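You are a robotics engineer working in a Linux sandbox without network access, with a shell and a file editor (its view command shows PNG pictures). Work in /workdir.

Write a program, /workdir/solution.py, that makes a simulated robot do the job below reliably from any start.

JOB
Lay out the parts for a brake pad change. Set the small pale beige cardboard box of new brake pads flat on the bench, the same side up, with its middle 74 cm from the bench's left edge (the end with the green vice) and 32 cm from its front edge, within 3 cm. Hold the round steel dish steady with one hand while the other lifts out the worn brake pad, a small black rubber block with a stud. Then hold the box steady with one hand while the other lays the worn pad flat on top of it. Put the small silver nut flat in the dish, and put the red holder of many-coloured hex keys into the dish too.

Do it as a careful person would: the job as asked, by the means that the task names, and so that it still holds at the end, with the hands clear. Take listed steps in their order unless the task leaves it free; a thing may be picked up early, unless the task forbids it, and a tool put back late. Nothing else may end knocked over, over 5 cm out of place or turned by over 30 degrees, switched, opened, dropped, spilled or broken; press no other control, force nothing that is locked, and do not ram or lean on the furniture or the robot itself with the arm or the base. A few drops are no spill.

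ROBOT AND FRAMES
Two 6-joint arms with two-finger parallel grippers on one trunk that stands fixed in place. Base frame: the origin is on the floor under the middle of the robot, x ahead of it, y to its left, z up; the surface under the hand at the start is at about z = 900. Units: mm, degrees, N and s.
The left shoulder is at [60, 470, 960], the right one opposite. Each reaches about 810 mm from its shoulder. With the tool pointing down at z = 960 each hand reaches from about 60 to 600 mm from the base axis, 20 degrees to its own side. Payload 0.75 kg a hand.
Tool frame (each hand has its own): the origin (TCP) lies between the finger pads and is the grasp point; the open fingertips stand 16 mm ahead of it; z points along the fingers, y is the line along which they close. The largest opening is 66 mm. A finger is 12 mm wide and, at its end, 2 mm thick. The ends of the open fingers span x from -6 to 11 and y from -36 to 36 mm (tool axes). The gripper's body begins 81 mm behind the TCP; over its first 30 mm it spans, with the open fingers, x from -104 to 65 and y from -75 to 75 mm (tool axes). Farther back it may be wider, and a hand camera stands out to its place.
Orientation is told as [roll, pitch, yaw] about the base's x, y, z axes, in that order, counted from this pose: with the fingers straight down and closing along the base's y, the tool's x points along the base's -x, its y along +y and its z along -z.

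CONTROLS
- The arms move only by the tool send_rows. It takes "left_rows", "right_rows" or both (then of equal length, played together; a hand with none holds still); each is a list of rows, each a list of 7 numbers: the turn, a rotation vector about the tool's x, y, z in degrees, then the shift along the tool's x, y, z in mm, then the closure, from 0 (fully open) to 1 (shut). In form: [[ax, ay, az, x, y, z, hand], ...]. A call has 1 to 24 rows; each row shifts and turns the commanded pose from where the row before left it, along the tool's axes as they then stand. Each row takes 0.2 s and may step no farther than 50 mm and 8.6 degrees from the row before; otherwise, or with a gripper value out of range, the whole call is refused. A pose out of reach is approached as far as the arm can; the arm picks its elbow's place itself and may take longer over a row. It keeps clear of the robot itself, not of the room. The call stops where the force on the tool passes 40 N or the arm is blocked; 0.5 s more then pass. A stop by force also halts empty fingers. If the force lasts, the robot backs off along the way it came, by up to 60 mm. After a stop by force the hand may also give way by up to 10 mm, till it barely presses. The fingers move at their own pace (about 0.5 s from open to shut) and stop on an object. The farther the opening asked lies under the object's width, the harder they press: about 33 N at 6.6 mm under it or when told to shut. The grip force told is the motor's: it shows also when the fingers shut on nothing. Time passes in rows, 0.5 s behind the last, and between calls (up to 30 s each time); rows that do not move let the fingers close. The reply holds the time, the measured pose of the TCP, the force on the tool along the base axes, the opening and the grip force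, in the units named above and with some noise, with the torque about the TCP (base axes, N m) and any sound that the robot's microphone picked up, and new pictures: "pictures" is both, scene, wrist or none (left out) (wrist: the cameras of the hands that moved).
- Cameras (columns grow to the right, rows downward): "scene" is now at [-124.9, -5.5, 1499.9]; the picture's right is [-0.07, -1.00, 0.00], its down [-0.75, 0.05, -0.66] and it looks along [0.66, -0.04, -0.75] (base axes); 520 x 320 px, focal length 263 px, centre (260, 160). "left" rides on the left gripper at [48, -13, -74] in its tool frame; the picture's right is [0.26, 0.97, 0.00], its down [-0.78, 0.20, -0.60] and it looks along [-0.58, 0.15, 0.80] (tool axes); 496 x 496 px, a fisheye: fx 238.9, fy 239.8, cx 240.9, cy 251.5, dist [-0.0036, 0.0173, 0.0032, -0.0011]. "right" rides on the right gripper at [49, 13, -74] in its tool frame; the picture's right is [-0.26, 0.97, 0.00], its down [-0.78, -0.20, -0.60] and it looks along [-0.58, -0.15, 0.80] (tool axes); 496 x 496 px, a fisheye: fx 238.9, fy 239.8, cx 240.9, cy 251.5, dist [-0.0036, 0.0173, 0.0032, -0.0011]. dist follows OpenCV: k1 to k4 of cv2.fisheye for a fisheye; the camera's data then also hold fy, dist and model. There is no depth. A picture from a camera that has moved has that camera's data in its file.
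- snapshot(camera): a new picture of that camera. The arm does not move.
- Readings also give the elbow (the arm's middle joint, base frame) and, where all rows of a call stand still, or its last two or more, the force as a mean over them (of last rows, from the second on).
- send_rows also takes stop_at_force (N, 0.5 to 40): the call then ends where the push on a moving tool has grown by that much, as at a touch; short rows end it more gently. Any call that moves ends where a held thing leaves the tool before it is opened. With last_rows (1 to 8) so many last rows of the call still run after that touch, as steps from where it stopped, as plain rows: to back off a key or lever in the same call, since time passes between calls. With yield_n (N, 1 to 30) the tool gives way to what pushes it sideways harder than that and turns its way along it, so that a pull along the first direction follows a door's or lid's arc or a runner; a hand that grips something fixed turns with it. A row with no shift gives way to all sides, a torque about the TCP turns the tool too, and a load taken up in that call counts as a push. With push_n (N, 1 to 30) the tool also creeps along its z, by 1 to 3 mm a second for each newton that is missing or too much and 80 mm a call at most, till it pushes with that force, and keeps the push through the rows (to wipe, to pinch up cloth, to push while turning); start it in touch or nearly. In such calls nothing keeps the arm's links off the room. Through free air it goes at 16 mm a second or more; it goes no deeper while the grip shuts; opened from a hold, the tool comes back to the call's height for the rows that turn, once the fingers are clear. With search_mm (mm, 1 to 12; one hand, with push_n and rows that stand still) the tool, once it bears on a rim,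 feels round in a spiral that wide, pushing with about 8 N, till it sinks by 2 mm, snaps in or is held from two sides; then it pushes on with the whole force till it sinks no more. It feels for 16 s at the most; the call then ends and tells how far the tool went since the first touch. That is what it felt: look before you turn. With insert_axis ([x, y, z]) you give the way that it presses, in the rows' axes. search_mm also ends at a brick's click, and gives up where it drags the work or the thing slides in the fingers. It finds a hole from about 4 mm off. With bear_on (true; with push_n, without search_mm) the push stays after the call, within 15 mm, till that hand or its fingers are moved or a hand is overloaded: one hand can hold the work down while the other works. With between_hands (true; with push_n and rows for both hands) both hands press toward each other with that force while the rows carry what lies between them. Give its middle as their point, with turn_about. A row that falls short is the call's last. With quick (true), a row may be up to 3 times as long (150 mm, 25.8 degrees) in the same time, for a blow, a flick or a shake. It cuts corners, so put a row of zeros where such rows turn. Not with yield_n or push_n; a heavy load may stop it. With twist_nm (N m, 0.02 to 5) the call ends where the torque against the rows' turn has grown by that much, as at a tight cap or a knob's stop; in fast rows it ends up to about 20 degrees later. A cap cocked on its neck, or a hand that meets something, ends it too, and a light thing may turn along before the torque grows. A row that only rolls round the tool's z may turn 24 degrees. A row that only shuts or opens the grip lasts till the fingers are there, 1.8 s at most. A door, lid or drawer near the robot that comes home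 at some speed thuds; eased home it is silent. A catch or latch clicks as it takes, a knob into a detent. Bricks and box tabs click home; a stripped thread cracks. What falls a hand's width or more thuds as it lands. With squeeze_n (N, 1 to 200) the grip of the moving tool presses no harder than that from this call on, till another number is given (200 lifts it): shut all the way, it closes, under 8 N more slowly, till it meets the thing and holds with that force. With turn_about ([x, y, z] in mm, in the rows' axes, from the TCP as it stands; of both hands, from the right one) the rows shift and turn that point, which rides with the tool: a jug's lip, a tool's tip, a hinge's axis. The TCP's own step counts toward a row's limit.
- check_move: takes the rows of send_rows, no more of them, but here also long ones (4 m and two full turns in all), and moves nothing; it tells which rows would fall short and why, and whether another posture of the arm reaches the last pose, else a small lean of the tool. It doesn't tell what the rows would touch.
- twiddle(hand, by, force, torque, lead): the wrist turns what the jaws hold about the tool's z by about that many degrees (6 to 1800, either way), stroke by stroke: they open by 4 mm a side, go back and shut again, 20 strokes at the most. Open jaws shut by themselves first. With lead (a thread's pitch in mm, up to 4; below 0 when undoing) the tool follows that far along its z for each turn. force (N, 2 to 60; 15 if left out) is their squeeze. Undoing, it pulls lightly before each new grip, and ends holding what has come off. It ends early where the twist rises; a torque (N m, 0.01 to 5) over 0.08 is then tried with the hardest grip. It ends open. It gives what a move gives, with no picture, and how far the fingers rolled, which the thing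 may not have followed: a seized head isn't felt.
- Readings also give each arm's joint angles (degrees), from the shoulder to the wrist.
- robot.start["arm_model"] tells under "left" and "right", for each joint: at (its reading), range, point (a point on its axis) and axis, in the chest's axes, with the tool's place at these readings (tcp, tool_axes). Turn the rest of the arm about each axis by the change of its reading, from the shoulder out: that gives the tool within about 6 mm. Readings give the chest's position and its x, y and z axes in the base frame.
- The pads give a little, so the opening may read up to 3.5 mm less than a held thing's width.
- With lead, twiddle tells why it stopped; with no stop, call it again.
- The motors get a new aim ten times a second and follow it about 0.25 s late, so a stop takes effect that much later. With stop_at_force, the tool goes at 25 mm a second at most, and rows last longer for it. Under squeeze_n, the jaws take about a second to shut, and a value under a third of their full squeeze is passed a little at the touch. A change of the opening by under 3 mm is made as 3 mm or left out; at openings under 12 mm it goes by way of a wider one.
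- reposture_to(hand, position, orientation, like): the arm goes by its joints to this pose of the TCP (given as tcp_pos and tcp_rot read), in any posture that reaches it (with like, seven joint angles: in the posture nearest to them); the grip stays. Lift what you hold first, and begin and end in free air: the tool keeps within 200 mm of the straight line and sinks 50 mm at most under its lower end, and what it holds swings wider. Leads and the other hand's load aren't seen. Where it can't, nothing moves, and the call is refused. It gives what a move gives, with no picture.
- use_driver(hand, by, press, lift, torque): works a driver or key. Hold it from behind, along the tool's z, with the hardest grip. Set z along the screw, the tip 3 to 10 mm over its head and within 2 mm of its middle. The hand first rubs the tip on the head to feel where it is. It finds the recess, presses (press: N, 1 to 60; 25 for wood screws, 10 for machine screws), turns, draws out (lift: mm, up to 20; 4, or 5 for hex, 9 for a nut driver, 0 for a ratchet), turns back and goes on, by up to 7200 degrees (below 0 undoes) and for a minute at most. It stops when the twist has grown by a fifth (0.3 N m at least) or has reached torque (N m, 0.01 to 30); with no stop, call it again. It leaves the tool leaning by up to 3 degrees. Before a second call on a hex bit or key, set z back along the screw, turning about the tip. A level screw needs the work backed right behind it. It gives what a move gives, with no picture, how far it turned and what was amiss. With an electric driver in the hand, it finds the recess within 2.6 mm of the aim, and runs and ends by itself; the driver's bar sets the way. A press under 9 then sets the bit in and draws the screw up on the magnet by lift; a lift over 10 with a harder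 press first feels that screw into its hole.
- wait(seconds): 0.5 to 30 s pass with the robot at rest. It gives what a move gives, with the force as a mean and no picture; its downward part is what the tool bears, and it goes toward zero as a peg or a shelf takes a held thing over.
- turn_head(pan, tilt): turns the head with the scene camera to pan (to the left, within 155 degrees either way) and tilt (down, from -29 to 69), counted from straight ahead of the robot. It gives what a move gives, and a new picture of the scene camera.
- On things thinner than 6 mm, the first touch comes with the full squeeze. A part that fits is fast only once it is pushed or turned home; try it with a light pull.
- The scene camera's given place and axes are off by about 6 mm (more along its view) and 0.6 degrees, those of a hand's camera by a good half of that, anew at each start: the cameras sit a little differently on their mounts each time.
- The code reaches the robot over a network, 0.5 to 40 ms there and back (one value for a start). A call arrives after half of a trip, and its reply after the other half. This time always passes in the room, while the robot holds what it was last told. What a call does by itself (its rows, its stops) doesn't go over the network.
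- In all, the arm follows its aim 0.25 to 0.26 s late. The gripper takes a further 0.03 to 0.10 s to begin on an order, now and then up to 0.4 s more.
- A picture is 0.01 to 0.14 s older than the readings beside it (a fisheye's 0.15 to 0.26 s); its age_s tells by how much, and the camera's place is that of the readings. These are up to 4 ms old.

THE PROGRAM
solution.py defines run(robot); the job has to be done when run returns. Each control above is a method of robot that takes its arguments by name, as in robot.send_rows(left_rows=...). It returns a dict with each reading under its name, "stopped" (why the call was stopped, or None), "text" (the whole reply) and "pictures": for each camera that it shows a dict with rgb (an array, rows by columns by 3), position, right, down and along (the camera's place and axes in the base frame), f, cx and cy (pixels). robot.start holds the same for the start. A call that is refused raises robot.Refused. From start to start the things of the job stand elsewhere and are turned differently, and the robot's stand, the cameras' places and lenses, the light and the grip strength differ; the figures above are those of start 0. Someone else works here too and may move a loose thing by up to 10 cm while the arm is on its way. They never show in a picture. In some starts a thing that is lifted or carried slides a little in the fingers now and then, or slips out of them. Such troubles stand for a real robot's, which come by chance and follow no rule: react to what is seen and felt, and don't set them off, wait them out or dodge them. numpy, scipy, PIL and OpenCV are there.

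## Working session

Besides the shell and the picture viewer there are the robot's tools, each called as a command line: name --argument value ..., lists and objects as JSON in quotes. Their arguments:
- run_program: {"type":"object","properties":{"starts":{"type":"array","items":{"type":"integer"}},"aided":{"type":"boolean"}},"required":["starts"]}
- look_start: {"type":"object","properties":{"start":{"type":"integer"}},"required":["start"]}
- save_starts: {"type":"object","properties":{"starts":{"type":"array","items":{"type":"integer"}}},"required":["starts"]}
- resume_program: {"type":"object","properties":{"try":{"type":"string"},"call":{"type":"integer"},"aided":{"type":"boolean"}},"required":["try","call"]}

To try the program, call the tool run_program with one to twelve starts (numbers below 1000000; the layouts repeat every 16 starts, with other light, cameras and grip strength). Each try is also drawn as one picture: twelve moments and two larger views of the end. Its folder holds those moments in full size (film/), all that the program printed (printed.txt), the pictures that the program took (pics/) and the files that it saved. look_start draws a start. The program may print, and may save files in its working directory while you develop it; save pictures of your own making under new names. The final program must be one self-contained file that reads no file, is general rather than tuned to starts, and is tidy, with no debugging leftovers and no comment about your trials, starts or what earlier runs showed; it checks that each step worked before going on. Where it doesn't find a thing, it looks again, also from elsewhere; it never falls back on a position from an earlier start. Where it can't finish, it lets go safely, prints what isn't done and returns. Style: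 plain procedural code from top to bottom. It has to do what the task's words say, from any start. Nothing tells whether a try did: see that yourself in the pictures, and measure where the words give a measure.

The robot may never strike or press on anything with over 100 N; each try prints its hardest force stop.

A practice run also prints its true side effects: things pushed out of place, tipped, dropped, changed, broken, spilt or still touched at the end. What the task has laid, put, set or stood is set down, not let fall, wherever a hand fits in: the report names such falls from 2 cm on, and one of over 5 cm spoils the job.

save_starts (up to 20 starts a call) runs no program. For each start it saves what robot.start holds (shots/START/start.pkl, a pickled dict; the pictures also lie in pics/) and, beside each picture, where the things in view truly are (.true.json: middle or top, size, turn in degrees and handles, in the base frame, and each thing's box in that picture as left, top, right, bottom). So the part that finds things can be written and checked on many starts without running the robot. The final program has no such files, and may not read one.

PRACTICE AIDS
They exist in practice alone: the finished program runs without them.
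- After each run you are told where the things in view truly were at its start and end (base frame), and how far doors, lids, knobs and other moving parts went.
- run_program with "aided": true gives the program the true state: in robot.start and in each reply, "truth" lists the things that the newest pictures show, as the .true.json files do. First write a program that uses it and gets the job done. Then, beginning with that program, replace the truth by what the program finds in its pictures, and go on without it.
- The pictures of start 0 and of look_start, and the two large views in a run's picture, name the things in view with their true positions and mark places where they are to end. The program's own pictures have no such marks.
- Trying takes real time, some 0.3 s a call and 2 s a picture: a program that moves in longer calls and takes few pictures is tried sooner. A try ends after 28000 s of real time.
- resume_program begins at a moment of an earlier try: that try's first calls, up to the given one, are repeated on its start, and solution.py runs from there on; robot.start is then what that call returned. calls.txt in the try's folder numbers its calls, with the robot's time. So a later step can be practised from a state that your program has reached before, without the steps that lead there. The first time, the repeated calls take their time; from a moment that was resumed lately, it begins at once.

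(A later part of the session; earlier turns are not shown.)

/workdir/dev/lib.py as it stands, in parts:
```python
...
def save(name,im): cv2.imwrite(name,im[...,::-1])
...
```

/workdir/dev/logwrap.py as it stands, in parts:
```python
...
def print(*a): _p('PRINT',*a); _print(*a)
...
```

View /workdir/dev/ends_028.png

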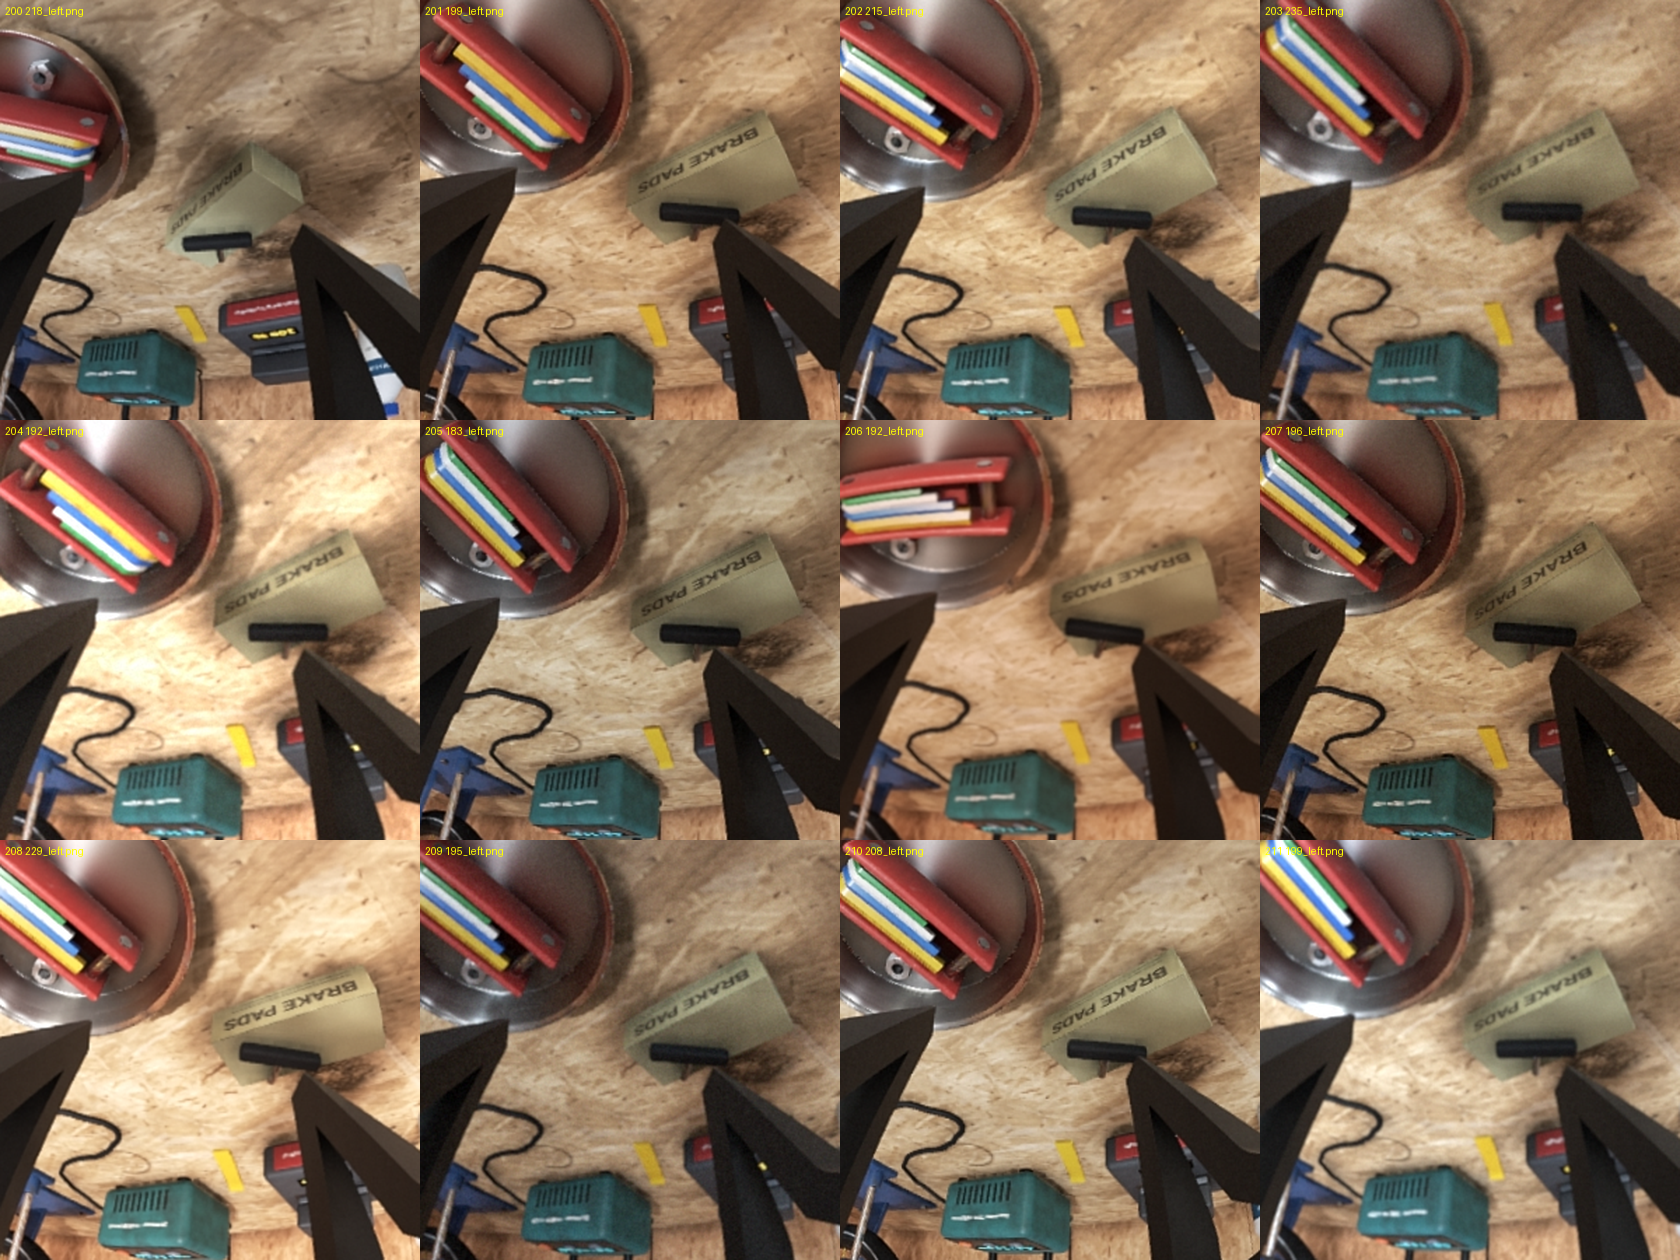

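run_program --starts '[212,213,214,215,216,217,218,219,220,221,222,223]'

```text
start 212: the program ran to its end; ended at 376 s after 169 calls; force stops 0; side effects: none; picture: runs/029_start212/film.png
truly, at the start (base frame, mm): brake pad box middle [486.0, 219.0, 916.0], turned -90.0 degrees; service bench top top [680.0, -100.0, 900.0], turned -90.0 degrees; steel parts dish middle [420.0, -20.0, 921.0], turned -90.0 degrees; worn brake block middle [430.0, -20.0, 919.0], turned -90.0 degrees; nut middle [312.0, 210.0, 904.0], turned 53.0 degrees; hex key set middle [510.0, -174.0, 914.0], turned -65.0 degrees; large sprocket middle [600.0, 540.0, 901.0], turned -90.0 degrees
truly, at the end (base frame, mm): brake pad box middle [553.0, 58.0, 916.0], turned -75.0 degrees; service bench top top [680.0, -100.0, 900.0], turned -90.0 degrees; steel parts dish middle [420.0, -20.0, 921.0], turned -90.0 degrees; worn brake block middle [564.0, 38.0, 937.0], turned -120.0 degrees; nut middle [443.0, -59.0, 918.0], turned 58.0 degrees; hex key set middle [417.0, -19.0, 928.0], turned -180.0 degrees; sponge middle [350.0, -500.0, 916.0]; bolt middle [350.0, -600.0, 909.0], turned -90.0 degrees; inflator chuck middle [577.0, -386.0, 911.0], turned 90.0 degrees; small sprocket middle [580.0, 430.0, 901.0], turned -90.0 degrees; axle nut spanner middle [573.0, -514.0, 903.0], turned -28.0 degrees; gauge zero key middle [675.0, -427.0, 1087.0], slid to -0.0 (shut 0.0, open 2.0); large sprocket middle [600.0, 540.0, 901.0], turned -90.0 degrees; inflator hose middle [655.0, -285.0, 907.0]; bearing block middle [690.0, 540.0, 928.0], turned -90.0 degrees; chain guard plate middle [570.0, -741.0, 906.0], turned -90.0 degrees
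truly, parts that move: gauge zero key slides from 0 (shut) to 2 (open) mm: -0 at the start, -0 to -0 on the way, -0 at the end; vice jaw slides from 0 (shut) to 70 (open) mm: 44 at the start, 44 to 44 on the way, 44 at the end; cleaner time dial turns from -50 (shut) to 50 (open) degrees: -50 at the start, -50 to -50 on the way, -50 at the end; cleaner start key slides from 0 (shut) to 2 (open) mm: -0 at the start, -0 to -0 on the way, -0 at the end; inflator plus key slides from 0 (shut) to 2 (open) mm: -0 at the start, -0 to -0 on the way, -0 at the end; inflator start key slides from 0 (shut) to 2 (open) mm: -0 at the start, -0 to -0 on the way, -0 at the end; inflator minus key slides from 0 (shut) to 2 (open) mm: -0 at the start, -0 to -0 on the way, -0 at the end; spare drill battery release button slides from 0 (shut) to 3 (open) mm: -0 at the start, -0 to -0 on the way, -0 at the end
All parts are laid out.

start 213: the program ran to its end; ended at 398 s after 179 calls; force stops 0; side effects: none; picture: runs/029_start213/film.png
truly, at the start (base frame, mm): brake pad box middle [470.0, 136.0, 916.0], turned -90.0 degrees; service bench top top [680.0, -100.0, 900.0], turned -90.0 degrees; steel parts dish middle [420.0, -20.0, 921.0], turned -90.0 degrees; worn brake block middle [430.0, -20.0, 919.0], turned -90.0 degrees; nut middle [274.0, 102.0, 904.0], turned 11.0 degrees; hex key set middle [496.0, -220.0, 914.0], turned -78.0 degrees; sponge middle [350.0, -500.0, 916.0]; small sprocket middle [580.0, 430.0, 901.0], turned -90.0 degrees
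truly, at the end (base frame, mm): brake pad box middle [552.0, 54.0, 916.0], turned -78.0 degrees; service bench top top [680.0, -100.0, 900.0], turned -90.0 degrees; steel parts dish middle [419.0, -19.0, 921.0], turned -91.0 degrees; worn brake block middle [562.0, 32.0, 937.0], turned -119.0 degrees; nut middle [438.0, -54.0, 918.0], turned 0.0 degrees; hex key set middle [421.0, -20.0, 928.0], turned -174.0 degrees; sponge middle [350.0, -500.0, 916.0]; bolt middle [350.0, -600.0, 909.0], turned -90.0 degrees; inflator chuck middle [577.0, -386.0, 911.0], turned 90.0 degrees; axle nut spanner middle [573.0, -514.0, 903.0], turned -28.0 degrees; small sprocket middle [580.0, 430.0, 901.0], turned -90.0 degrees; gauge zero key middle [675.0, -427.0, 1087.0], slid to -0.0 (shut 0.0, open 2.0); large sprocket middle [600.0, 540.0, 901.0], turned -90.0 degrees; inflator hose middle [655.0, -285.0, 907.0]; bearing block middle [690.0, 540.0, 928.0], turned -90.0 degrees; chain guard plate middle [570.0, -741.0, 906.0], turned -90.0 degrees
truly, parts that move: gauge zero key slides from 0 (shut) to 2 (open) mm: -0 at the start, -0 to -0 on the way, -0 at the end; vice jaw slides from 0 (shut) to 70 (open) mm: 44 at the start, 44 to 44 on the way, 44 at the end; vice handle turns from 0 (shut) to 6300 (open) degrees: 3960 at the start, 3960 to 3960 on the way, 3960 at the end; cleaner time dial turns from -50 (shut) to 50 (open) degrees: -50 at the start, -50 to -50 on the way, -50 at the end; cleaner lid turns from 0 (shut) to 100 (open) degrees: -0 at the start, -0 to -0 on the way, -0 at the end; cleaner start key slides from 0 (shut) to 2 (open) mm: -0 at the start, -0 to -0 on the way, -0 at the end; inflator start key slides from 0 (shut) to 2 (open) mm: -0 at the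 start, -0 to -0 on the way, -0 at the end; inflator plus key slides from 0 (shut) to 2 (open) mm: -0 at the start, -0 to -0 on the way, -0 at the end
All parts are laid out.

start 214: the program ran to its end; ended at 367 s after 167 calls; force stops 0; side effects: none; picture: runs/029_start214/film.png
truly, at the start (base frame, mm): brake pad box middle [414.0, 165.0, 916.0], turned -90.0 degrees; service bench top top [680.0, -100.0, 900.0], turned -90.0 degrees; steel parts dish middle [420.0, -20.0, 921.0], turned -90.0 degrees; worn brake block middle [430.0, -20.0, 919.0], turned -90.0 degrees; nut middle [311.0, 150.0, 904.0], turned 141.0 degrees; hex key set middle [495.0, -208.0, 914.0], turned -16.0 degrees; sponge middle [350.0, -500.0, 916.0]; small sprocket middle [580.0, 430.0, 901.0], turned -90.0 degrees
truly, at the end (base frame, mm): brake pad box middle [551.0, 61.0, 916.0], turned -84.0 degrees; service bench top top [680.0, -100.0, 900.0], turned -90.0 degrees; steel parts dish middle [417.0, -20.0, 921.0], turned -93.0 degrees; worn brake block middle [562.0, 41.0, 937.0], turned -120.0 degrees; nut middle [438.0, -57.0, 918.0], turned 120.0 degrees; hex key set middle [418.0, -19.0, 928.0], turned 11.0 degrees; sponge middle [350.0, -500.0, 916.0]; bolt middle [350.0, -600.0, 909.0], turned -90.0 degrees; inflator chuck middle [577.0, -386.0, 911.0], turned 90.0 degrees; small sprocket middle [580.0, 430.0, 901.0], turned -90.0 degrees; axle nut spanner middle [573.0, -514.0, 903.0], turned -28.0 degrees; gauge zero key middle [675.0, -427.0, 1087.0], slid to -0.0 (shut 0.0, open 2.0); large sprocket middle [600.0, 540.0, 901.0], turned -90.0 degrees; inflator hose middle [655.0, -285.0, 907.0]; bearing block middle [690.0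, 540.0, 928.0], turned -90.0 degrees
truly, parts that move: gauge zero key slides from 0 (shut) to 2 (open) mm: -0 at the start, -0 to -0 on the way, -0 at the end; vice jaw slides from 0 (shut) to 70 (open) mm: 44 at the start, 44 to 44 on the way, 44 at the end; cleaner time dial turns from -50 (shut) to 50 (open) degrees: -50 at the start, -50 to -50 on the way, -50 at the end; cleaner start key slides from 0 (shut) to 2 (open) mm: -0 at the start, -0 to -0 on the way, -0 at the end; inflator plus key slides from 0 (shut) to 2 (open) mm: -0 at the start, -0 to -0 on the way, -0 at the end; inflator start key slides from 0 (shut) to 2 (open) mm: -0 at the start, -0 to -0 on the way, -0 at the end; inflator minus key slides from 0 (shut) to 2 (open) mm: -0 at the start, -0 to -0 on the way, -0 at the end; spare drill battery release button slides from 0 (shut) to 3 (open) mm: -0 at the start, -0 to -0 on the way, -0 at the end
All parts are laid out.

start 215: the program ran to its end; ended at 364 s after 164 calls; force stops 0; side effects: none; picture: runs/029_start215/film.png
truly, at the start (base frame, mm): brake pad box middle [418.0, 176.0, 916.0], turned -90.0 degrees; service bench top top [680.0, -100.0, 900.0], turned -90.0 degrees; steel parts dish middle [420.0, -20.0, 921.0], turned -90.0 degrees; worn brake block middle [430.0, -20.0, 919.0], turned -90.0 degrees; nut middle [368.0, 80.0, 904.0], turned 116.0 degrees; hex key set middle [511.0, -218.0, 914.0], turned 58.0 degrees; sponge middle [350.0, -500.0, 916.0]
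truly, at the end (base frame, mm): brake pad box middle [552.0, 58.0, 916.0], turned -80.0 degrees; service bench top top [680.0, -100.0, 900.0], turned -90.0 degrees; steel parts dish middle [419.0, -18.0, 921.0], turned -90.0 degrees; worn brake block middle [560.0, 37.0, 937.0], turned -119.0 degrees; nut middle [443.0, -54.0, 918.0], turned 103.0 degrees; hex key set middle [420.0, -17.0, 928.0], turned 10.0 degrees; sponge middle [350.0, -500.0, 916.0]; bolt middle [350.0, -600.0, 909.0], turned -90.0 degrees; inflator chuck middle [577.0, -386.0, 911.0], turned 90.0 degrees; small sprocket middle [580.0, 430.0, 901.0], turned -90.0 degrees; axle nut spanner middle [573.0, -514.0, 903.0], turned -28.0 degrees; gauge zero key middle [675.0, -427.0, 1087.0], slid to -0.0 (shut 0.0, open 2.0); large sprocket middle [600.0, 540.0, 901.0], turned -90.0 degrees; inflator hose middle [655.0, -285.0, 907.0]; bearing block middle [690.0, 540.0, 928.0], turned -90.0 degrees; chain guard plate middle [570.0, -741.0, 906.0], turned -90.0 degrees
truly, parts that move: gauge zero key slides from 0 (shut) to 2 (open) mm: -0 at the start, -0 to -0 on the way, -0 at the end; vice jaw slides from 0 (shut) to 70 (open) mm: 44 at the start, 44 to 44 on the way, 44 at the end; cleaner start key slides from 0 (shut) to 2 (open) mm: -0 at the start, -0 to -0 on the way, -0 at the end; cleaner time dial turns from -50 (shut) to 50 (open) degrees: -50 at the start, -50 to -50 on the way, -50 at the end; inflator start key slides from 0 (shut) to 2 (open) mm: -0 at the start, -0 to -0 on the way, -0 at the end; inflator plus key slides from 0 (shut) to 2 (open) mm: -0 at the start, -0 to -0 on the way, -0 at the end; inflator minus key slides from 0 (shut) to 2 (open) mm: -0 at the start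, -0 to -0 on the way, -0 at the end; spare drill battery release button slides from 0 (shut) to 3 (open) mm: -0 at the start, -0 to -0 on the way, -0 at the end
All parts are laid out.

start 216: the program ran to its end; ended at 392 s after 180 calls; force stops 1, the hardest at 40 N; side effects: none; picture: runs/029_start216/film.png
truly, at the start (base frame, mm): brake pad box middle [482.0, 218.0, 916.0], turned -90.0 degrees; service bench top top [680.0, -200.0, 900.0], turned -90.0 degrees; steel parts dish middle [420.0, -120.0, 921.0], turned -90.0 degrees; worn brake block middle [430.0, -120.0, 919.0], turned -90.0 degrees; nut middle [382.0, 19.0, 904.0], turned 32.0 degrees; hex key set middle [543.0, -199.0, 914.0], turned -99.0 degrees
truly, at the end (base frame, mm): brake pad box middle [556.0, -40.0, 916.0], turned -61.0 degrees; service bench top top [680.0, -200.0, 900.0], turned -90.0 degrees; steel parts dish middle [417.0, -120.0, 921.0], turned -91.0 degrees; worn brake block middle [571.0, -59.0, 937.0], turned -105.0 degrees; nut middle [396.0, -85.0, 918.0], turned 121.0 degrees; hex key set middle [420.0, -116.0, 928.0], turned -135.0 degrees; sponge middle [350.0, -600.0, 916.0]; bolt middle [350.0, -700.0, 909.0], turned -90.0 degrees; inflator chuck middle [577.0, -485.0, 911.0], turned 90.0 degrees; small sprocket middle [580.0, 330.0, 901.0], turned -90.0 degrees; large sprocket middle [600.0, 440.0, 901.0], turned -90.0 degrees; axle nut spanner middle [573.0, -614.0, 903.0], turned -28.0 degrees; gauge zero key middle [675.0, -527.0, 1087.0], slid to -0.0 (shut 0.0, open 2.0); inflator hose middle [655.0, -385.0, 907.0]; bearing block middle [690.0, 440.0, 928.0], turned -90.0 degrees
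truly, parts that move: vice jaw slides from 0 (shut) to 70 (open) mm: 44 at the start, 44 to 44 on the way, 44 at the end; vice handle turns from 0 (shut) to 6300 (open) degrees: 3960 at the start, 3960 to 3960 on the way, 3960 at the end; cleaner start key slides from 0 (shut) to 2 (open) mm: -0 at the start, -0 to -0 on the way, -0 at the end; cleaner time dial turns from -50 (shut) to 50 (open) degrees: -50 at the start, -50 to -50 on the way, -50 at the end; inflator start key slides from 0 (shut) to 2 (open) mm: -0 at the start, -0 to -0 on the way, -0 at the end; inflator plus key slides from 0 (shut) to 2 (open) mm: -0 at the start, -0 to -0 on the way, -0 at the end; inflator minus key slides from 0 (shut) to 2 (open) mm: -0 at the start, -0 to -0 on the way, -0 at the end; gauge zero key slides from 0 (shut) to 2 (open) mm: -0 at the start, -0 to -0 on the way, -0 at the end
All parts are laid out.

start 217: the program ran to its end; ended at 375 s after 165 calls; force stops 0; side effects: none; picture: runs/029_start217/film.png
truly, at the start (base frame, mm): brake pad box middle [411.0, 129.0, 916.0], turned -90.0 degrees; service bench top top [680.0, -100.0, 900.0], turned -90.0 degrees; steel parts dish middle [420.0, -20.0, 921.0], turned -90.0 degrees; worn brake block middle [430.0, -20.0, 919.0], turned -90.0 degrees; nut middle [337.0, 190.0, 904.0], turned -145.0 degrees; hex key set middle [501.0, -251.0, 914.0], turned 131.0 degrees; sponge middle [350.0, -500.0, 916.0]
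truly, at the end (base frame, mm): brake pad box middle [552.0, 61.0, 916.0], turned -85.0 degrees; service bench top top [680.0, -100.0, 900.0], turned -90.0 degrees; steel parts dish middle [420.0, -20.0, 921.0], turned -91.0 degrees; worn brake block middle [566.0, 43.0, 937.0], turned -120.0 degrees; nut middle [439.0, -58.0, 918.0], turned -122.0 degrees; hex key set middle [420.0, -20.0, 928.0], turned -174.0 degrees; sponge middle [350.0, -500.0, 916.0]; bolt middle [350.0, -600.0, 909.0], turned -90.0 degrees; inflator chuck middle [577.0, -385.0, 911.0], turned 90.0 degrees; small sprocket middle [580.0, 430.0, 901.0], turned -90.0 degrees; axle nut spanner middle [573.0, -514.0, 903.0], turned -28.0 degrees; gauge zero key middle [675.0, -427.0, 1087.0], slid to -0.0 (shut 0.0, open 2.0); large sprocket middle [600.0, 540.0, 901.0], turned -90.0 degrees; inflator hose middle [655.0, -285.0, 907.0]; bearing block middle [690.0, 540.0, 928.0], turned -90.0 degrees; chain guard plate middle [570.0, -741.0, 906.0], turned -90.0 degrees
truly, parts that move: gauge zero key slides from 0 (shut) to 2 (open) mm: -0 at the start, -0 to -0 on the way, -0 at the end; vice jaw slides from 0 (shut) to 70 (open) mm: 44 at the start, 44 to 44 on the way, 44 at the end; cleaner start key slides from 0 (shut) to 2 (open) mm: -0 at the start, -0 to -0 on the way, -0 at the end; cleaner time dial turns from -50 (shut) to 50 (open) degrees: -50 at the start, -50 to -50 on the way, -50 at the end; inflator start key slides from 0 (shut) to 2 (open) mm: -0 at the start, -0 to -0 on the way, -0 at the end; inflator plus key slides from 0 (shut) to 2 (open) mm: -0 at the start, -0 to -0 on the way, -0 at the end; inflator minus key slides from 0 (shut) to 2 (open) mm: -0 at the start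, -0 to -0 on the way, -0 at the end; spare drill battery release button slides from 0 (shut) to 3 (open) mm: -0 at the start, -0 to -0 on the way, -0 at the end
All parts are laid out.

start 218: the program ran to its end; ended at 522 s after 237 calls; force stops 0; side effects: none; picture: runs/029_start218/film.png
truly, at the start (base frame, mm): brake pad box middle [400.0, 173.0, 916.0], turned -90.0 degrees; service bench top top [680.0, -100.0, 900.0], turned -90.0 degrees; steel parts dish middle [420.0, -20.0, 921.0], turned -90.0 degrees; worn brake block middle [430.0, -20.0, 919.0], turned -90.0 degrees; nut middle [458.0, 145.0, 904.0], turned -141.0 degrees; hex key set middle [508.0, -210.0, 914.0], turned 99.0 degrees
truly, at the end (base frame, mm): brake pad box middle [554.0, 57.0, 916.0], turned -76.0 degrees; service bench top top [680.0, -100.0, 900.0], turned -90.0 degrees; steel parts dish middle [428.0, -17.0, 921.0], turned -85.0 degrees; worn brake block middle [571.0, 34.0, 937.0], turned -123.0 degrees; nut middle [448.0, -52.0, 918.0], turned 178.0 degrees; hex key set middle [427.0, -17.0, 928.0], turned 9.0 degrees; sponge middle [350.0, -500.0, 916.0]; bolt middle [350.0, -600.0, 909.0], turned -90.0 degrees; inflator chuck middle [577.0, -386.0, 911.0], turned 90.0 degrees; small sprocket middle [580.0, 430.0, 901.0], turned -90.0 degrees; axle nut spanner middle [573.0, -514.0, 903.0], turned -28.0 degrees; gauge zero key middle [675.0, -427.0, 1087.0], slid to -0.0 (shut 0.0, open 2.0); large sprocket middle [600.0, 540.0, 901.0], turned -90.0 degrees; inflator hose middle [655.0, -285.0, 907.0]; bearing block middle [690.0, 540.0, 928.0], turned -90.0 degrees; chain guard plate middle [570.0, -741.0, 906.0], turned -90.0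 degrees
truly, parts that move: gauge zero key slides from 0 (shut) to 2 (open) mm: -0 at the start, -0 to -0 on the way, -0 at the end; vice jaw slides from 0 (shut) to 70 (open) mm: 44 at the start, 44 to 44 on the way, 44 at the end; cleaner time dial turns from -50 (shut) to 50 (open) degrees: -50 at the start, -50 to -50 on the way, -50 at the end; cleaner start key slides from 0 (shut) to 2 (open) mm: -0 at the start, -0 to -0 on the way, -0 at the end; inflator plus key slides from 0 (shut) to 2 (open) mm: -0 at the start, -0 to -0 on the way, -0 at the end; inflator start key slides from 0 (shut) to 2 (open) mm: -0 at the start, -0 to -0 on the way, -0 at the end; inflator minus key slides from 0 (shut) to 2 (open) mm: -0 at the start, -0 to -0 on the way, -0 at the end; spare drill battery release button slides from 0 (shut) to 3 (open) mm: -0 at the start, -0 to -0 on the way, -0 at the end
The keys slipped out of the right hand.
The keys slipped out of the right hand.
All parts are laid out.

start 219: the program ran to its end; ended at 373 s after 169 calls; force stops 0; side effects: none; picture: runs/029_start219/film.png
truly, at the start (base frame, mm): brake pad box middle [486.0, 216.0, 916.0], turned -90.0 degrees; service bench top top [680.0, -100.0, 900.0], turned -90.0 degrees; steel parts dish middle [420.0, -20.0, 921.0], turned -90.0 degrees; worn brake block middle [430.0, -20.0, 919.0], turned -90.0 degrees; nut middle [340.0, 190.0, 904.0], turned 170.0 degrees; hex key set middle [510.0, -130.0, 914.0], turned 0.0 degrees; large sprocket middle [600.0, 540.0, 901.0], turned -90.0 degrees
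truly, at the end (base frame, mm): brake pad box middle [554.0, 50.0, 916.0], turned -79.0 degrees; service bench top top [680.0, -100.0, 900.0], turned -90.0 degrees; steel parts dish middle [419.0, -22.0, 921.0], turned -92.0 degrees; worn brake block middle [569.0, 35.0, 937.0], turned -115.0 degrees; nut middle [442.0, -62.0, 918.0], turned 156.0 degrees; hex key set middle [417.0, -22.0, 928.0], turned 55.0 degrees; sponge middle [350.0, -500.0, 916.0]; bolt middle [350.0, -600.0, 909.0], turned -90.0 degrees; inflator chuck middle [577.0, -386.0, 911.0], turned 90.0 degrees; small sprocket middle [580.0, 430.0, 901.0], turned -90.0 degrees; axle nut spanner middle [573.0, -514.0, 903.0], turned -28.0 degrees; large sprocket middle [600.0, 540.0, 901.0], turned -90.0 degrees; gauge zero key middle [675.0, -427.0, 1087.0], slid to -0.0 (shut 0.0, open 2.0); inflator hose middle [655.0, -285.0, 907.0]; bearing block middle [690.0, 540.0, 928.0], turned -90.0 degrees; chain guard plate middle [570.0, -741.0, 906.0], turned -90.0 degrees
truly, parts that move: vice jaw slides from 0 (shut) to 70 (open) mm: 44 at the start, 44 to 44 on the way, 44 at the end; vice handle turns from 0 (shut) to 6300 (open) degrees: 3960 at the start, 3960 to 3960 on the way, 3960 at the end; cleaner start key slides from 0 (shut) to 2 (open) mm: -0 at the start, -0 to -0 on the way, -0 at the end; cleaner time dial turns from -50 (shut) to 50 (open) degrees: -50 at the start, -50 to -50 on the way, -50 at the end; cleaner lid turns from 0 (shut) to 100 (open) degrees: -0 at the start, -0 to -0 on the way, -0 at the end; gauge zero key slides from 0 (shut) to 2 (open) mm: -0 at the start, -0 to -0 on the way, -0 at the end; inflator start key slides from 0 (shut) to 2 (open) mm: -0 at the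 start, -0 to -0 on the way, -0 at the end; inflator plus key slides from 0 (shut) to 2 (open) mm: -0 at the start, -0 to -0 on the way, -0 at the end
All parts are laid out.

start 220: the program ran to its end; ended at 448 s after 197 calls; force stops 0; side effects: none; picture: runs/029_start220/film.png
truly, at the start (base frame, mm): brake pad box middle [424.0, 170.0, 916.0], turned -90.0 degrees; service bench top top [680.0, -100.0, 900.0], turned -90.0 degrees; steel parts dish middle [420.0, -20.0, 921.0], turned -90.0 degrees; worn brake block middle [430.0, -20.0, 919.0], turned -90.0 degrees; nut middle [487.0, 228.0, 904.0], turned 117.0 degrees; hex key set middle [502.0, -175.0, 914.0], turned -116.0 degrees; small sprocket middle [580.0, 430.0, 901.0], turned -90.0 degrees; sponge middle [350.0, -500.0, 916.0]
truly, at the end (base frame, mm): brake pad box middle [552.0, 56.0, 916.0], turned -82.0 degrees; service bench top top [680.0, -100.0, 900.0], turned -90.0 degrees; steel parts dish middle [419.0, -21.0, 921.0], turned -91.0 degrees; worn brake block middle [565.0, 40.0, 937.0], turned -115.0 degrees; nut middle [439.0, -58.0, 918.0], turned 85.0 degrees; hex key set middle [420.0, -20.0, 928.0], turned -175.0 degrees; sponge middle [350.0, -500.0, 916.0]; bolt middle [350.0, -600.0, 909.0], turned -90.0 degrees; inflator chuck middle [577.0, -385.0, 911.0], turned 90.0 degrees; small sprocket middle [580.0, 430.0, 901.0], turned -90.0 degrees; axle nut spanner middle [573.0, -514.0, 903.0], turned -28.0 degrees; gauge zero key middle [675.0, -427.0, 1087.0], slid to -0.0 (shut 0.0, open 2.0); large sprocket middle [600.0, 540.0, 901.0], turned -90.0 degrees; inflator hose middle [655.0, -285.0, 907.0]; bearing block middle [690.0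, 540.0, 928.0], turned -90.0 degrees; chain guard plate middle [570.0, -741.0, 906.0], turned -90.0 degrees
truly, parts that move: gauge zero key slides from 0 (shut) to 2 (open) mm: -0 at the start, -0 to -0 on the way, -0 at the end; vice jaw slides from 0 (shut) to 70 (open) mm: 44 at the start, 44 to 44 on the way, 44 at the end; vice handle turns from 0 (shut) to 6300 (open) degrees: 3960 at the start, 3960 to 3960 on the way, 3960 at the end; cleaner start key slides from 0 (shut) to 2 (open) mm: -0 at the start, -0 to -0 on the way, -0 at the end; cleaner time dial turns from -50 (shut) to 50 (open) degrees: -50 at the start, -50 to -50 on the way, -50 at the end; inflator minus key slides from 0 (shut) to 2 (open) mm: -0 at the start, -0 to -0 on the way, -0 at the end; inflator start key slides from 0 (shut) to 2 (open) mm: -0 at the start, -0 to -0 on the way, -0 at the end; inflator plus key slides from 0 (shut) to 2 (open) mm: -0 at the start, -0 to -0 on the way, -0 at the end
All parts are laid out.

start 221: the program ran to its end; ended at 370 s after 164 calls; force stops 0; side effects: none; picture: runs/029_start221/film.png
truly, at the start (base frame, mm): brake pad box middle [432.0, 218.0, 916.0], turned -90.0 degrees; service bench top top [680.0, -100.0, 900.0], turned -90.0 degrees; steel parts dish middle [420.0, -20.0, 921.0], turned -90.0 degrees; worn brake block middle [430.0, -20.0, 919.0], turned -90.0 degrees; nut middle [394.0, 80.0, 904.0], turned -114.0 degrees; hex key set middle [510.0, -130.0, 914.0], turned 0.0 degrees
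truly, at the end (base frame, mm): brake pad box middle [552.0, 62.0, 916.0], turned -77.0 degrees; service bench top top [680.0, -100.0, 900.0], turned -90.0 degrees; steel parts dish middle [417.0, -19.0, 921.0], turned -91.0 degrees; worn brake block middle [567.0, 45.0, 937.0], turned -110.0 degrees; nut middle [440.0, -57.0, 918.0], turned -118.0 degrees; hex key set middle [419.0, -18.0, 928.0], turned 0.0 degrees; sponge middle [350.0, -500.0, 916.0]; bolt middle [350.0, -600.0, 909.0], turned -90.0 degrees; inflator chuck middle [577.0, -385.0, 911.0], turned 90.0 degrees; axle nut spanner middle [573.0, -514.0, 903.0], turned -28.0 degrees; small sprocket middle [580.0, 430.0, 901.0], turned -90.0 degrees; gauge zero key middle [675.0, -427.0, 1087.0], slid to -0.0 (shut 0.0, open 2.0); large sprocket middle [600.0, 540.0, 901.0], turned -90.0 degrees; inflator hose middle [655.0, -285.0, 907.0]; bearing block middle [690.0, 540.0, 928.0], turned -90.0 degrees; chain guard plate middle [570.0, -741.0, 906.0], turned -90.0 degrees
truly, parts that move: gauge zero key slides from 0 (shut) to 2 (open) mm: -0 at the start, -0 to -0 on the way, -0 at the end; vice jaw slides from 0 (shut) to 70 (open) mm: 44 at the start, 44 to 44 on the way, 44 at the end; cleaner time dial turns from -50 (shut) to 50 (open) degrees: -50 at the start, -50 to -50 on the way, -50 at the end; cleaner start key slides from 0 (shut) to 2 (open) mm: -0 at the start, -0 to -0 on the way, -0 at the end; inflator start key slides from 0 (shut) to 2 (open) mm: -0 at the start, -0 to -0 on the way, -0 at the end; inflator plus key slides from 0 (shut) to 2 (open) mm: -0 at the start, -0 to -0 on the way, -0 at the end; inflator minus key slides from 0 (shut) to 2 (open) mm: -0 at the start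, -0 to -0 on the way, -0 at the end; spare drill battery release button slides from 0 (shut) to 3 (open) mm: -0 at the start, -0 to -0 on the way, -0 at the end
All parts are laid out.

start 222: the program ran to its end; ended at 371 s after 172 calls; force stops 0; side effects: none; picture: runs/029_start222/film.png
truly, at the start (base frame, mm): brake pad box middle [480.0, 192.0, 916.0], turned -90.0 degrees; service bench top top [680.0, -50.0, 900.0], turned -90.0 degrees; steel parts dish middle [420.0, 30.0, 921.0], turned -90.0 degrees; worn brake block middle [430.0, 30.0, 919.0], turned -90.0 degrees; nut middle [429.0, 144.0, 904.0], turned -39.0 degrees; hex key set middle [510.0, -80.0, 914.0], turned 0.0 degrees
truly, at the end (base frame, mm): brake pad box middle [557.0, 100.0, 916.0], turned -84.0 degrees; service bench top top [680.0, -50.0, 900.0], turned -90.0 degrees; steel parts dish middle [418.0, 30.0, 921.0], turned -92.0 degrees; worn brake block middle [569.0, 75.0, 937.0], turned -115.0 degrees; nut middle [438.0, -4.0, 918.0], turned -79.0 degrees; hex key set middle [417.0, 28.0, 928.0], turned 59.0 degrees; sponge middle [350.0, -450.0, 916.0]; bolt middle [350.0, -550.0, 909.0], turned -90.0 degrees; axle nut spanner middle [573.0, -464.0, 903.0], turned -28.0 degrees; small sprocket middle [580.0, 480.0, 901.0], turned -90.0 degrees; inflator chuck middle [577.0, -336.0, 911.0], turned 90.0 degrees; gauge zero key middle [675.0, -377.0, 1087.0], slid to -0.0 (shut 0.0, open 2.0); large sprocket middle [600.0, 590.0, 901.0], turned -90.0 degrees; chain guard plate middle [570.0, -691.0, 906.0], turned -90.0 degrees; inflator hose middle [655.0, -235.0, 907.0]
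truly, parts that move: gauge zero key slides from 0 (shut) to 2 (open) mm: -0 at the start, -0 to -0 on the way, -0 at the end; vice jaw slides from 0 (shut) to 70 (open) mm: 44 at the start, 44 to 44 on the way, 44 at the end; cleaner time dial turns from -50 (shut) to 50 (open) degrees: -50 at the start, -50 to -50 on the way, -50 at the end; cleaner start key slides from 0 (shut) to 2 (open) mm: -0 at the start, -0 to -0 on the way, -0 at the end; inflator plus key slides from 0 (shut) to 2 (open) mm: -0 at the start, -0 to -0 on the way, -0 at the end; inflator start key slides from 0 (shut) to 2 (open) mm: -0 at the start, -0 to -0 on the way, -0 at the end; inflator minus key slides from 0 (shut) to 2 (open) mm: -0 at the start, -0 to -0 on the way, -0 at the end; spare drill battery release button slides from 0 (shut) to 3 (open) mm: -0 at the start, -0 to -0 on the way, -0 at the end
All parts are laid out.

start 223: the program ran to its end; ended at 377 s after 170 calls; force stops 0; side effects: none; picture: runs/029_start223/film.png
truly, at the start (base frame, mm): brake pad box middle [380.0, 213.0, 916.0], turned -90.0 degrees; service bench top top [680.0, -100.0, 900.0], turned -90.0 degrees; steel parts dish middle [420.0, -20.0, 921.0], turned -90.0 degrees; worn brake block middle [430.0, -20.0, 919.0], turned -90.0 degrees; nut middle [512.0, 148.0, 904.0], turned 107.0 degrees; hex key set middle [510.0, -130.0, 914.0], turned 0.0 degrees; small sprocket middle [580.0, 430.0, 901.0], turned -90.0 degrees
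truly, at the end (base frame, mm): brake pad box middle [555.0, 59.0, 916.0], turned -85.0 degrees; service bench top top [680.0, -100.0, 900.0], turned -90.0 degrees; steel parts dish middle [419.0, -20.0, 921.0], turned -90.0 degrees; worn brake block middle [566.0, 37.0, 937.0], turned -121.0 degrees; nut middle [440.0, -60.0, 918.0], turned 58.0 degrees; hex key set middle [418.0, -21.0, 928.0], turned 0.0 degrees; sponge middle [350.0, -500.0, 916.0]; bolt middle [350.0, -600.0, 909.0], turned -90.0 degrees; inflator chuck middle [577.0, -386.0, 911.0], turned 90.0 degrees; small sprocket middle [580.0, 430.0, 901.0], turned -90.0 degrees; axle nut spanner middle [573.0, -514.0, 903.0], turned -28.0 degrees; large sprocket middle [600.0, 540.0, 901.0], turned -90.0 degrees; gauge zero key middle [675.0, -427.0, 1087.0], slid to -0.0 (shut 0.0, open 2.0); inflator hose middle [655.0, -285.0, 907.0]; bearing block middle [690.0, 540.0, 928.0], turned -90.0 degrees; chain guard plate middle [570.0, -741.0, 906.0], turned -90.0 degrees
truly, parts that move: gauge zero key slides from 0 (shut) to 2 (open) mm: -0 at the start, -0 to -0 on the way, -0 at the end; vice jaw slides from 0 (shut) to 70 (open) mm: 44 at the start, 44 to 44 on the way, 44 at the end; cleaner time dial turns from -50 (shut) to 50 (open) degrees: -50 at the start, -50 to -50 on the way, -50 at the end; cleaner start key slides from 0 (shut) to 2 (open) mm: -0 at the start, -0 to -0 on the way, -0 at the end; inflator plus key slides from 0 (shut) to 2 (open) mm: -0 at the start, -0 to -0 on the way, -0 at the end; inflator start key slides from 0 (shut) to 2 (open) mm: -0 at the start, -0 to -0 on the way, -0 at the end; inflator minus key slides from 0 (shut) to 2 (open) mm: -0 at the start, -0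 to -0 on the way, -0 at the end; spare drill battery release button slides from 0 (shut) to 3 (open) mm: -0 at the start, -0 to -0 on the way, -0 at the end
All parts are laid out.
```

```bash
cd /workdir; cmp solution.py runs/029_start223/solution.py && cmp solution.py runs/028_start200/solution.py && echo "same file as tried"; python3 - <<'E'
import glob, math
from PIL import Image, ImageDraw
B={212:(553,58),213:(552,54),214:(551,61),215:(552,58),216:(556,-40),217:(552,61),218:(554,57),219:(554,50),220:(552,56),221:(552,62),222:(557,100),223:(555,59)}
for s,(x,y) in B.items():
    left={216:700,222:850}.get(s,800)-y
    print(s,left,x-250,round(math.hypot(left-740,x-570)),end=' | ')
S=400
M=Image.new('RGB',(4*S,3*S))
for i,s in enumerate(range(212,224)):
    f=sorted(glob.glob(f'runs/029_start{s}/pics/*left*.png'))[-1]
    im=Image.open(f).convert('RGB').crop((70,30,400,360)).resize((S,S),Image.LANCZOS)
    ImageDraw.Draw(im).text((5,5),f'{s}',fill=(255,255,0))
    M.paste(im,(i%4*S,i//4*S))
M.save('dev/ends_029.png')
E
```

```text
same file as tried
212 742 303 17 | 213 746 302 19 | 214 739 301 19 | 215 742 302 18 | 216 740 306 14 | 217 739 302 18 | 218 743 304 16 | 219 750 304 19 | 220 744 302 18 | 221 738 302 18 | 222 750 307 16 | 223 741 305 15 | 
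```

View /workdir/dev/ends_029.png

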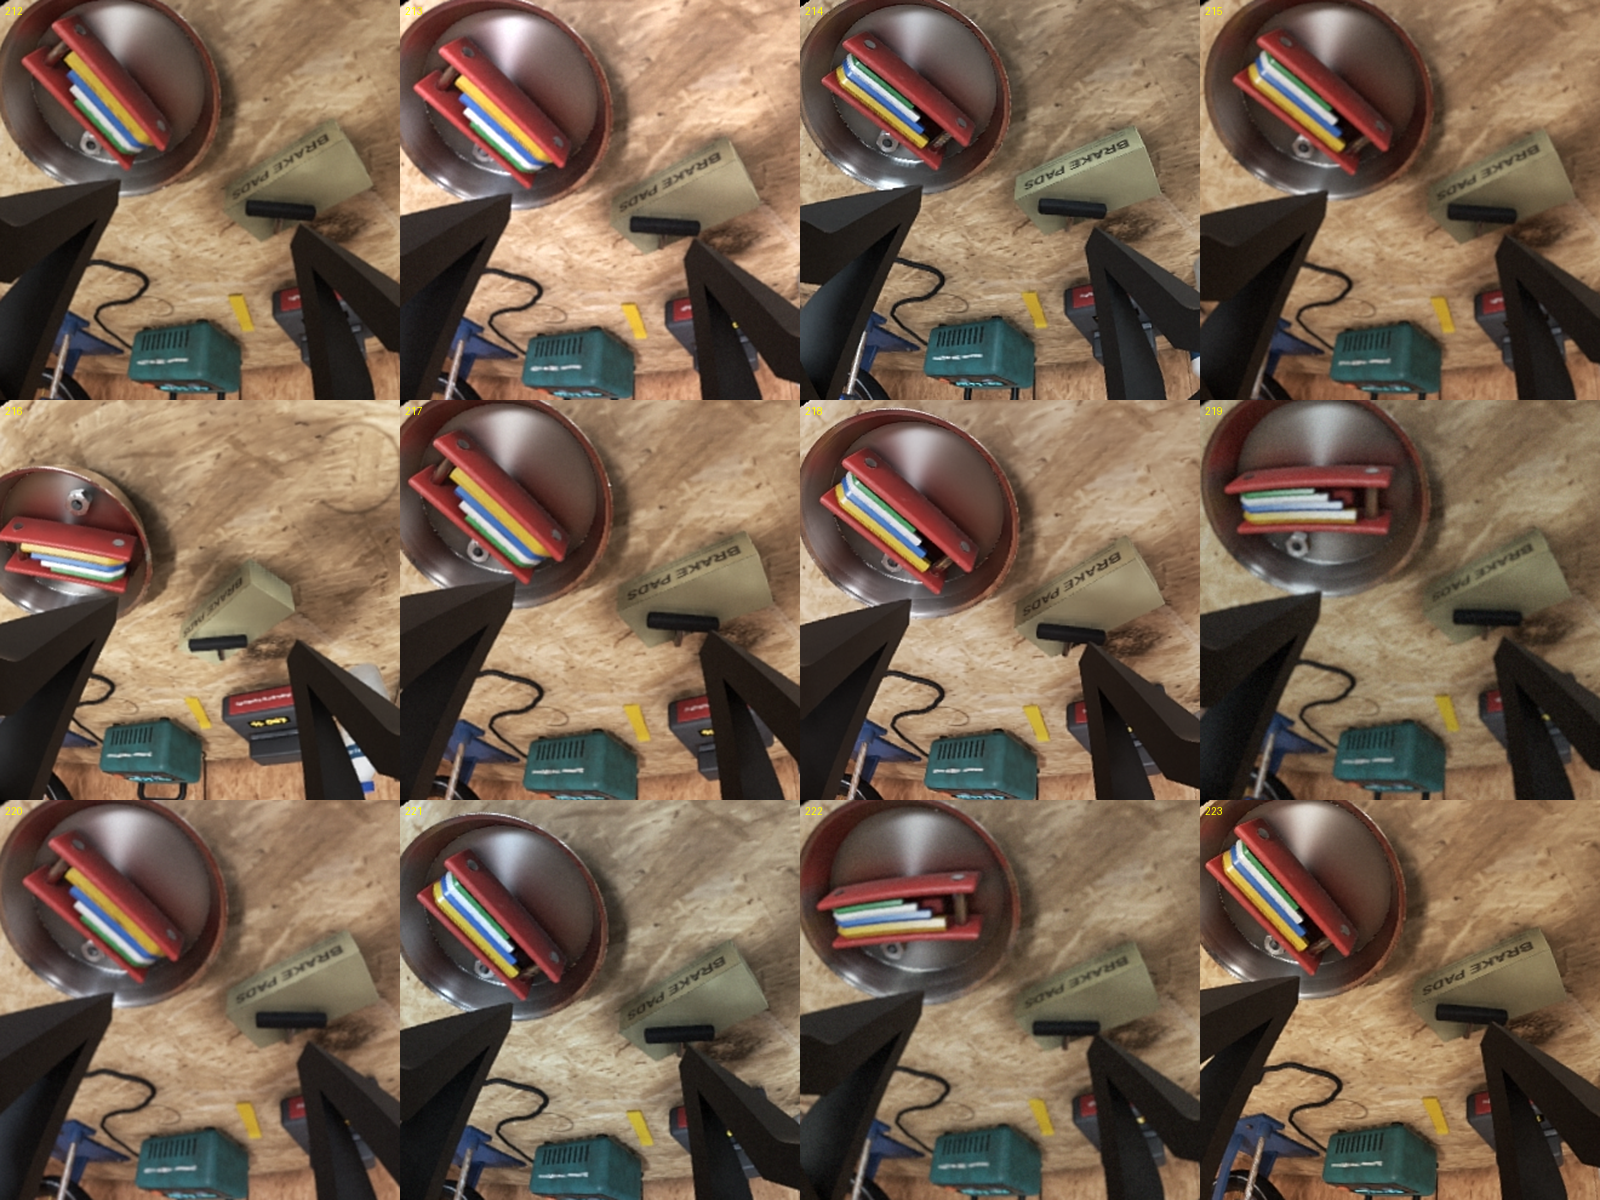

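View /workdir/runs/029_start218/film.png

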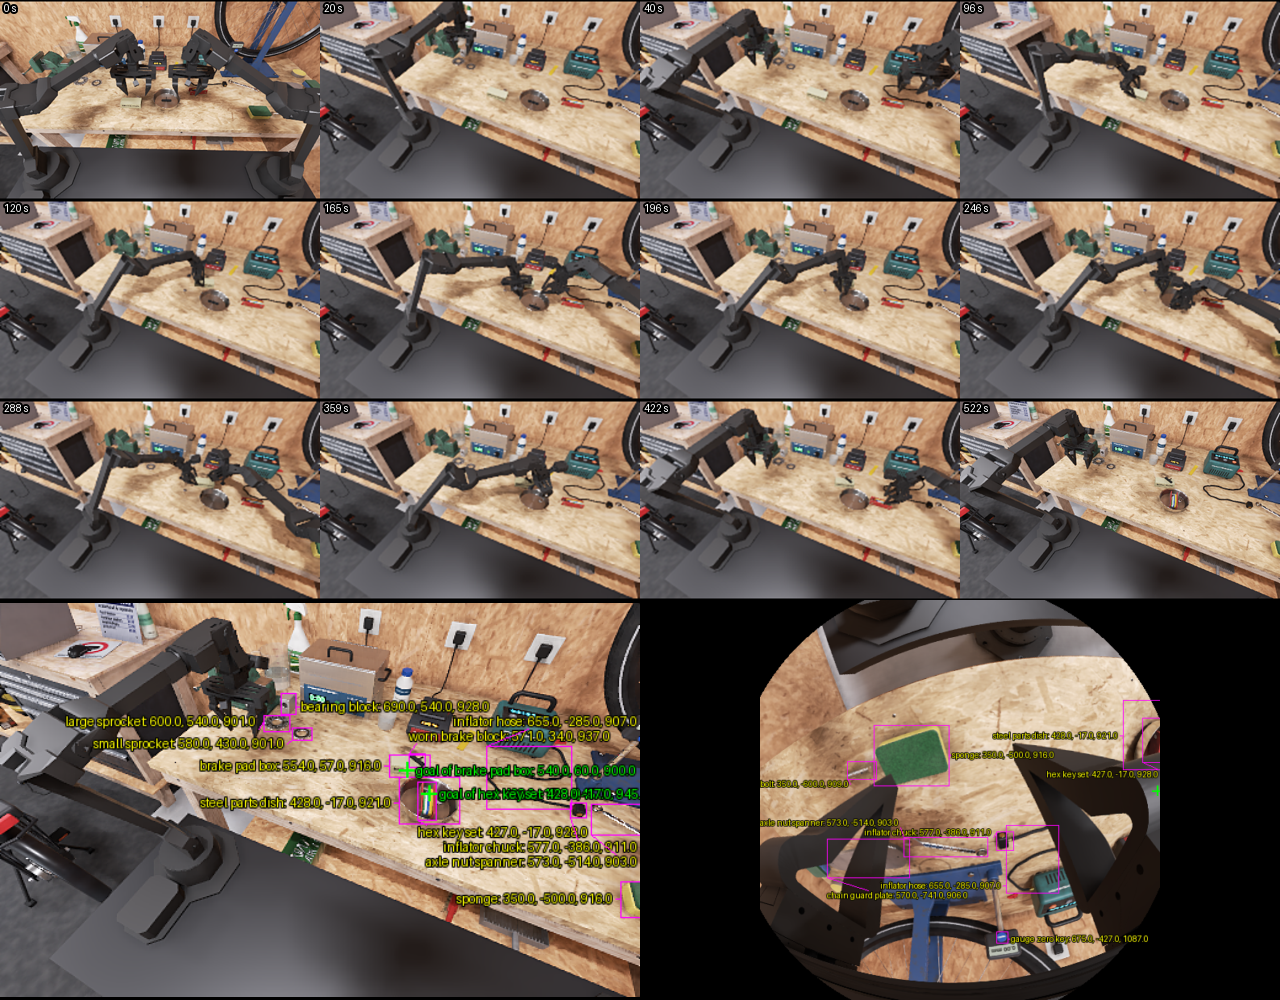

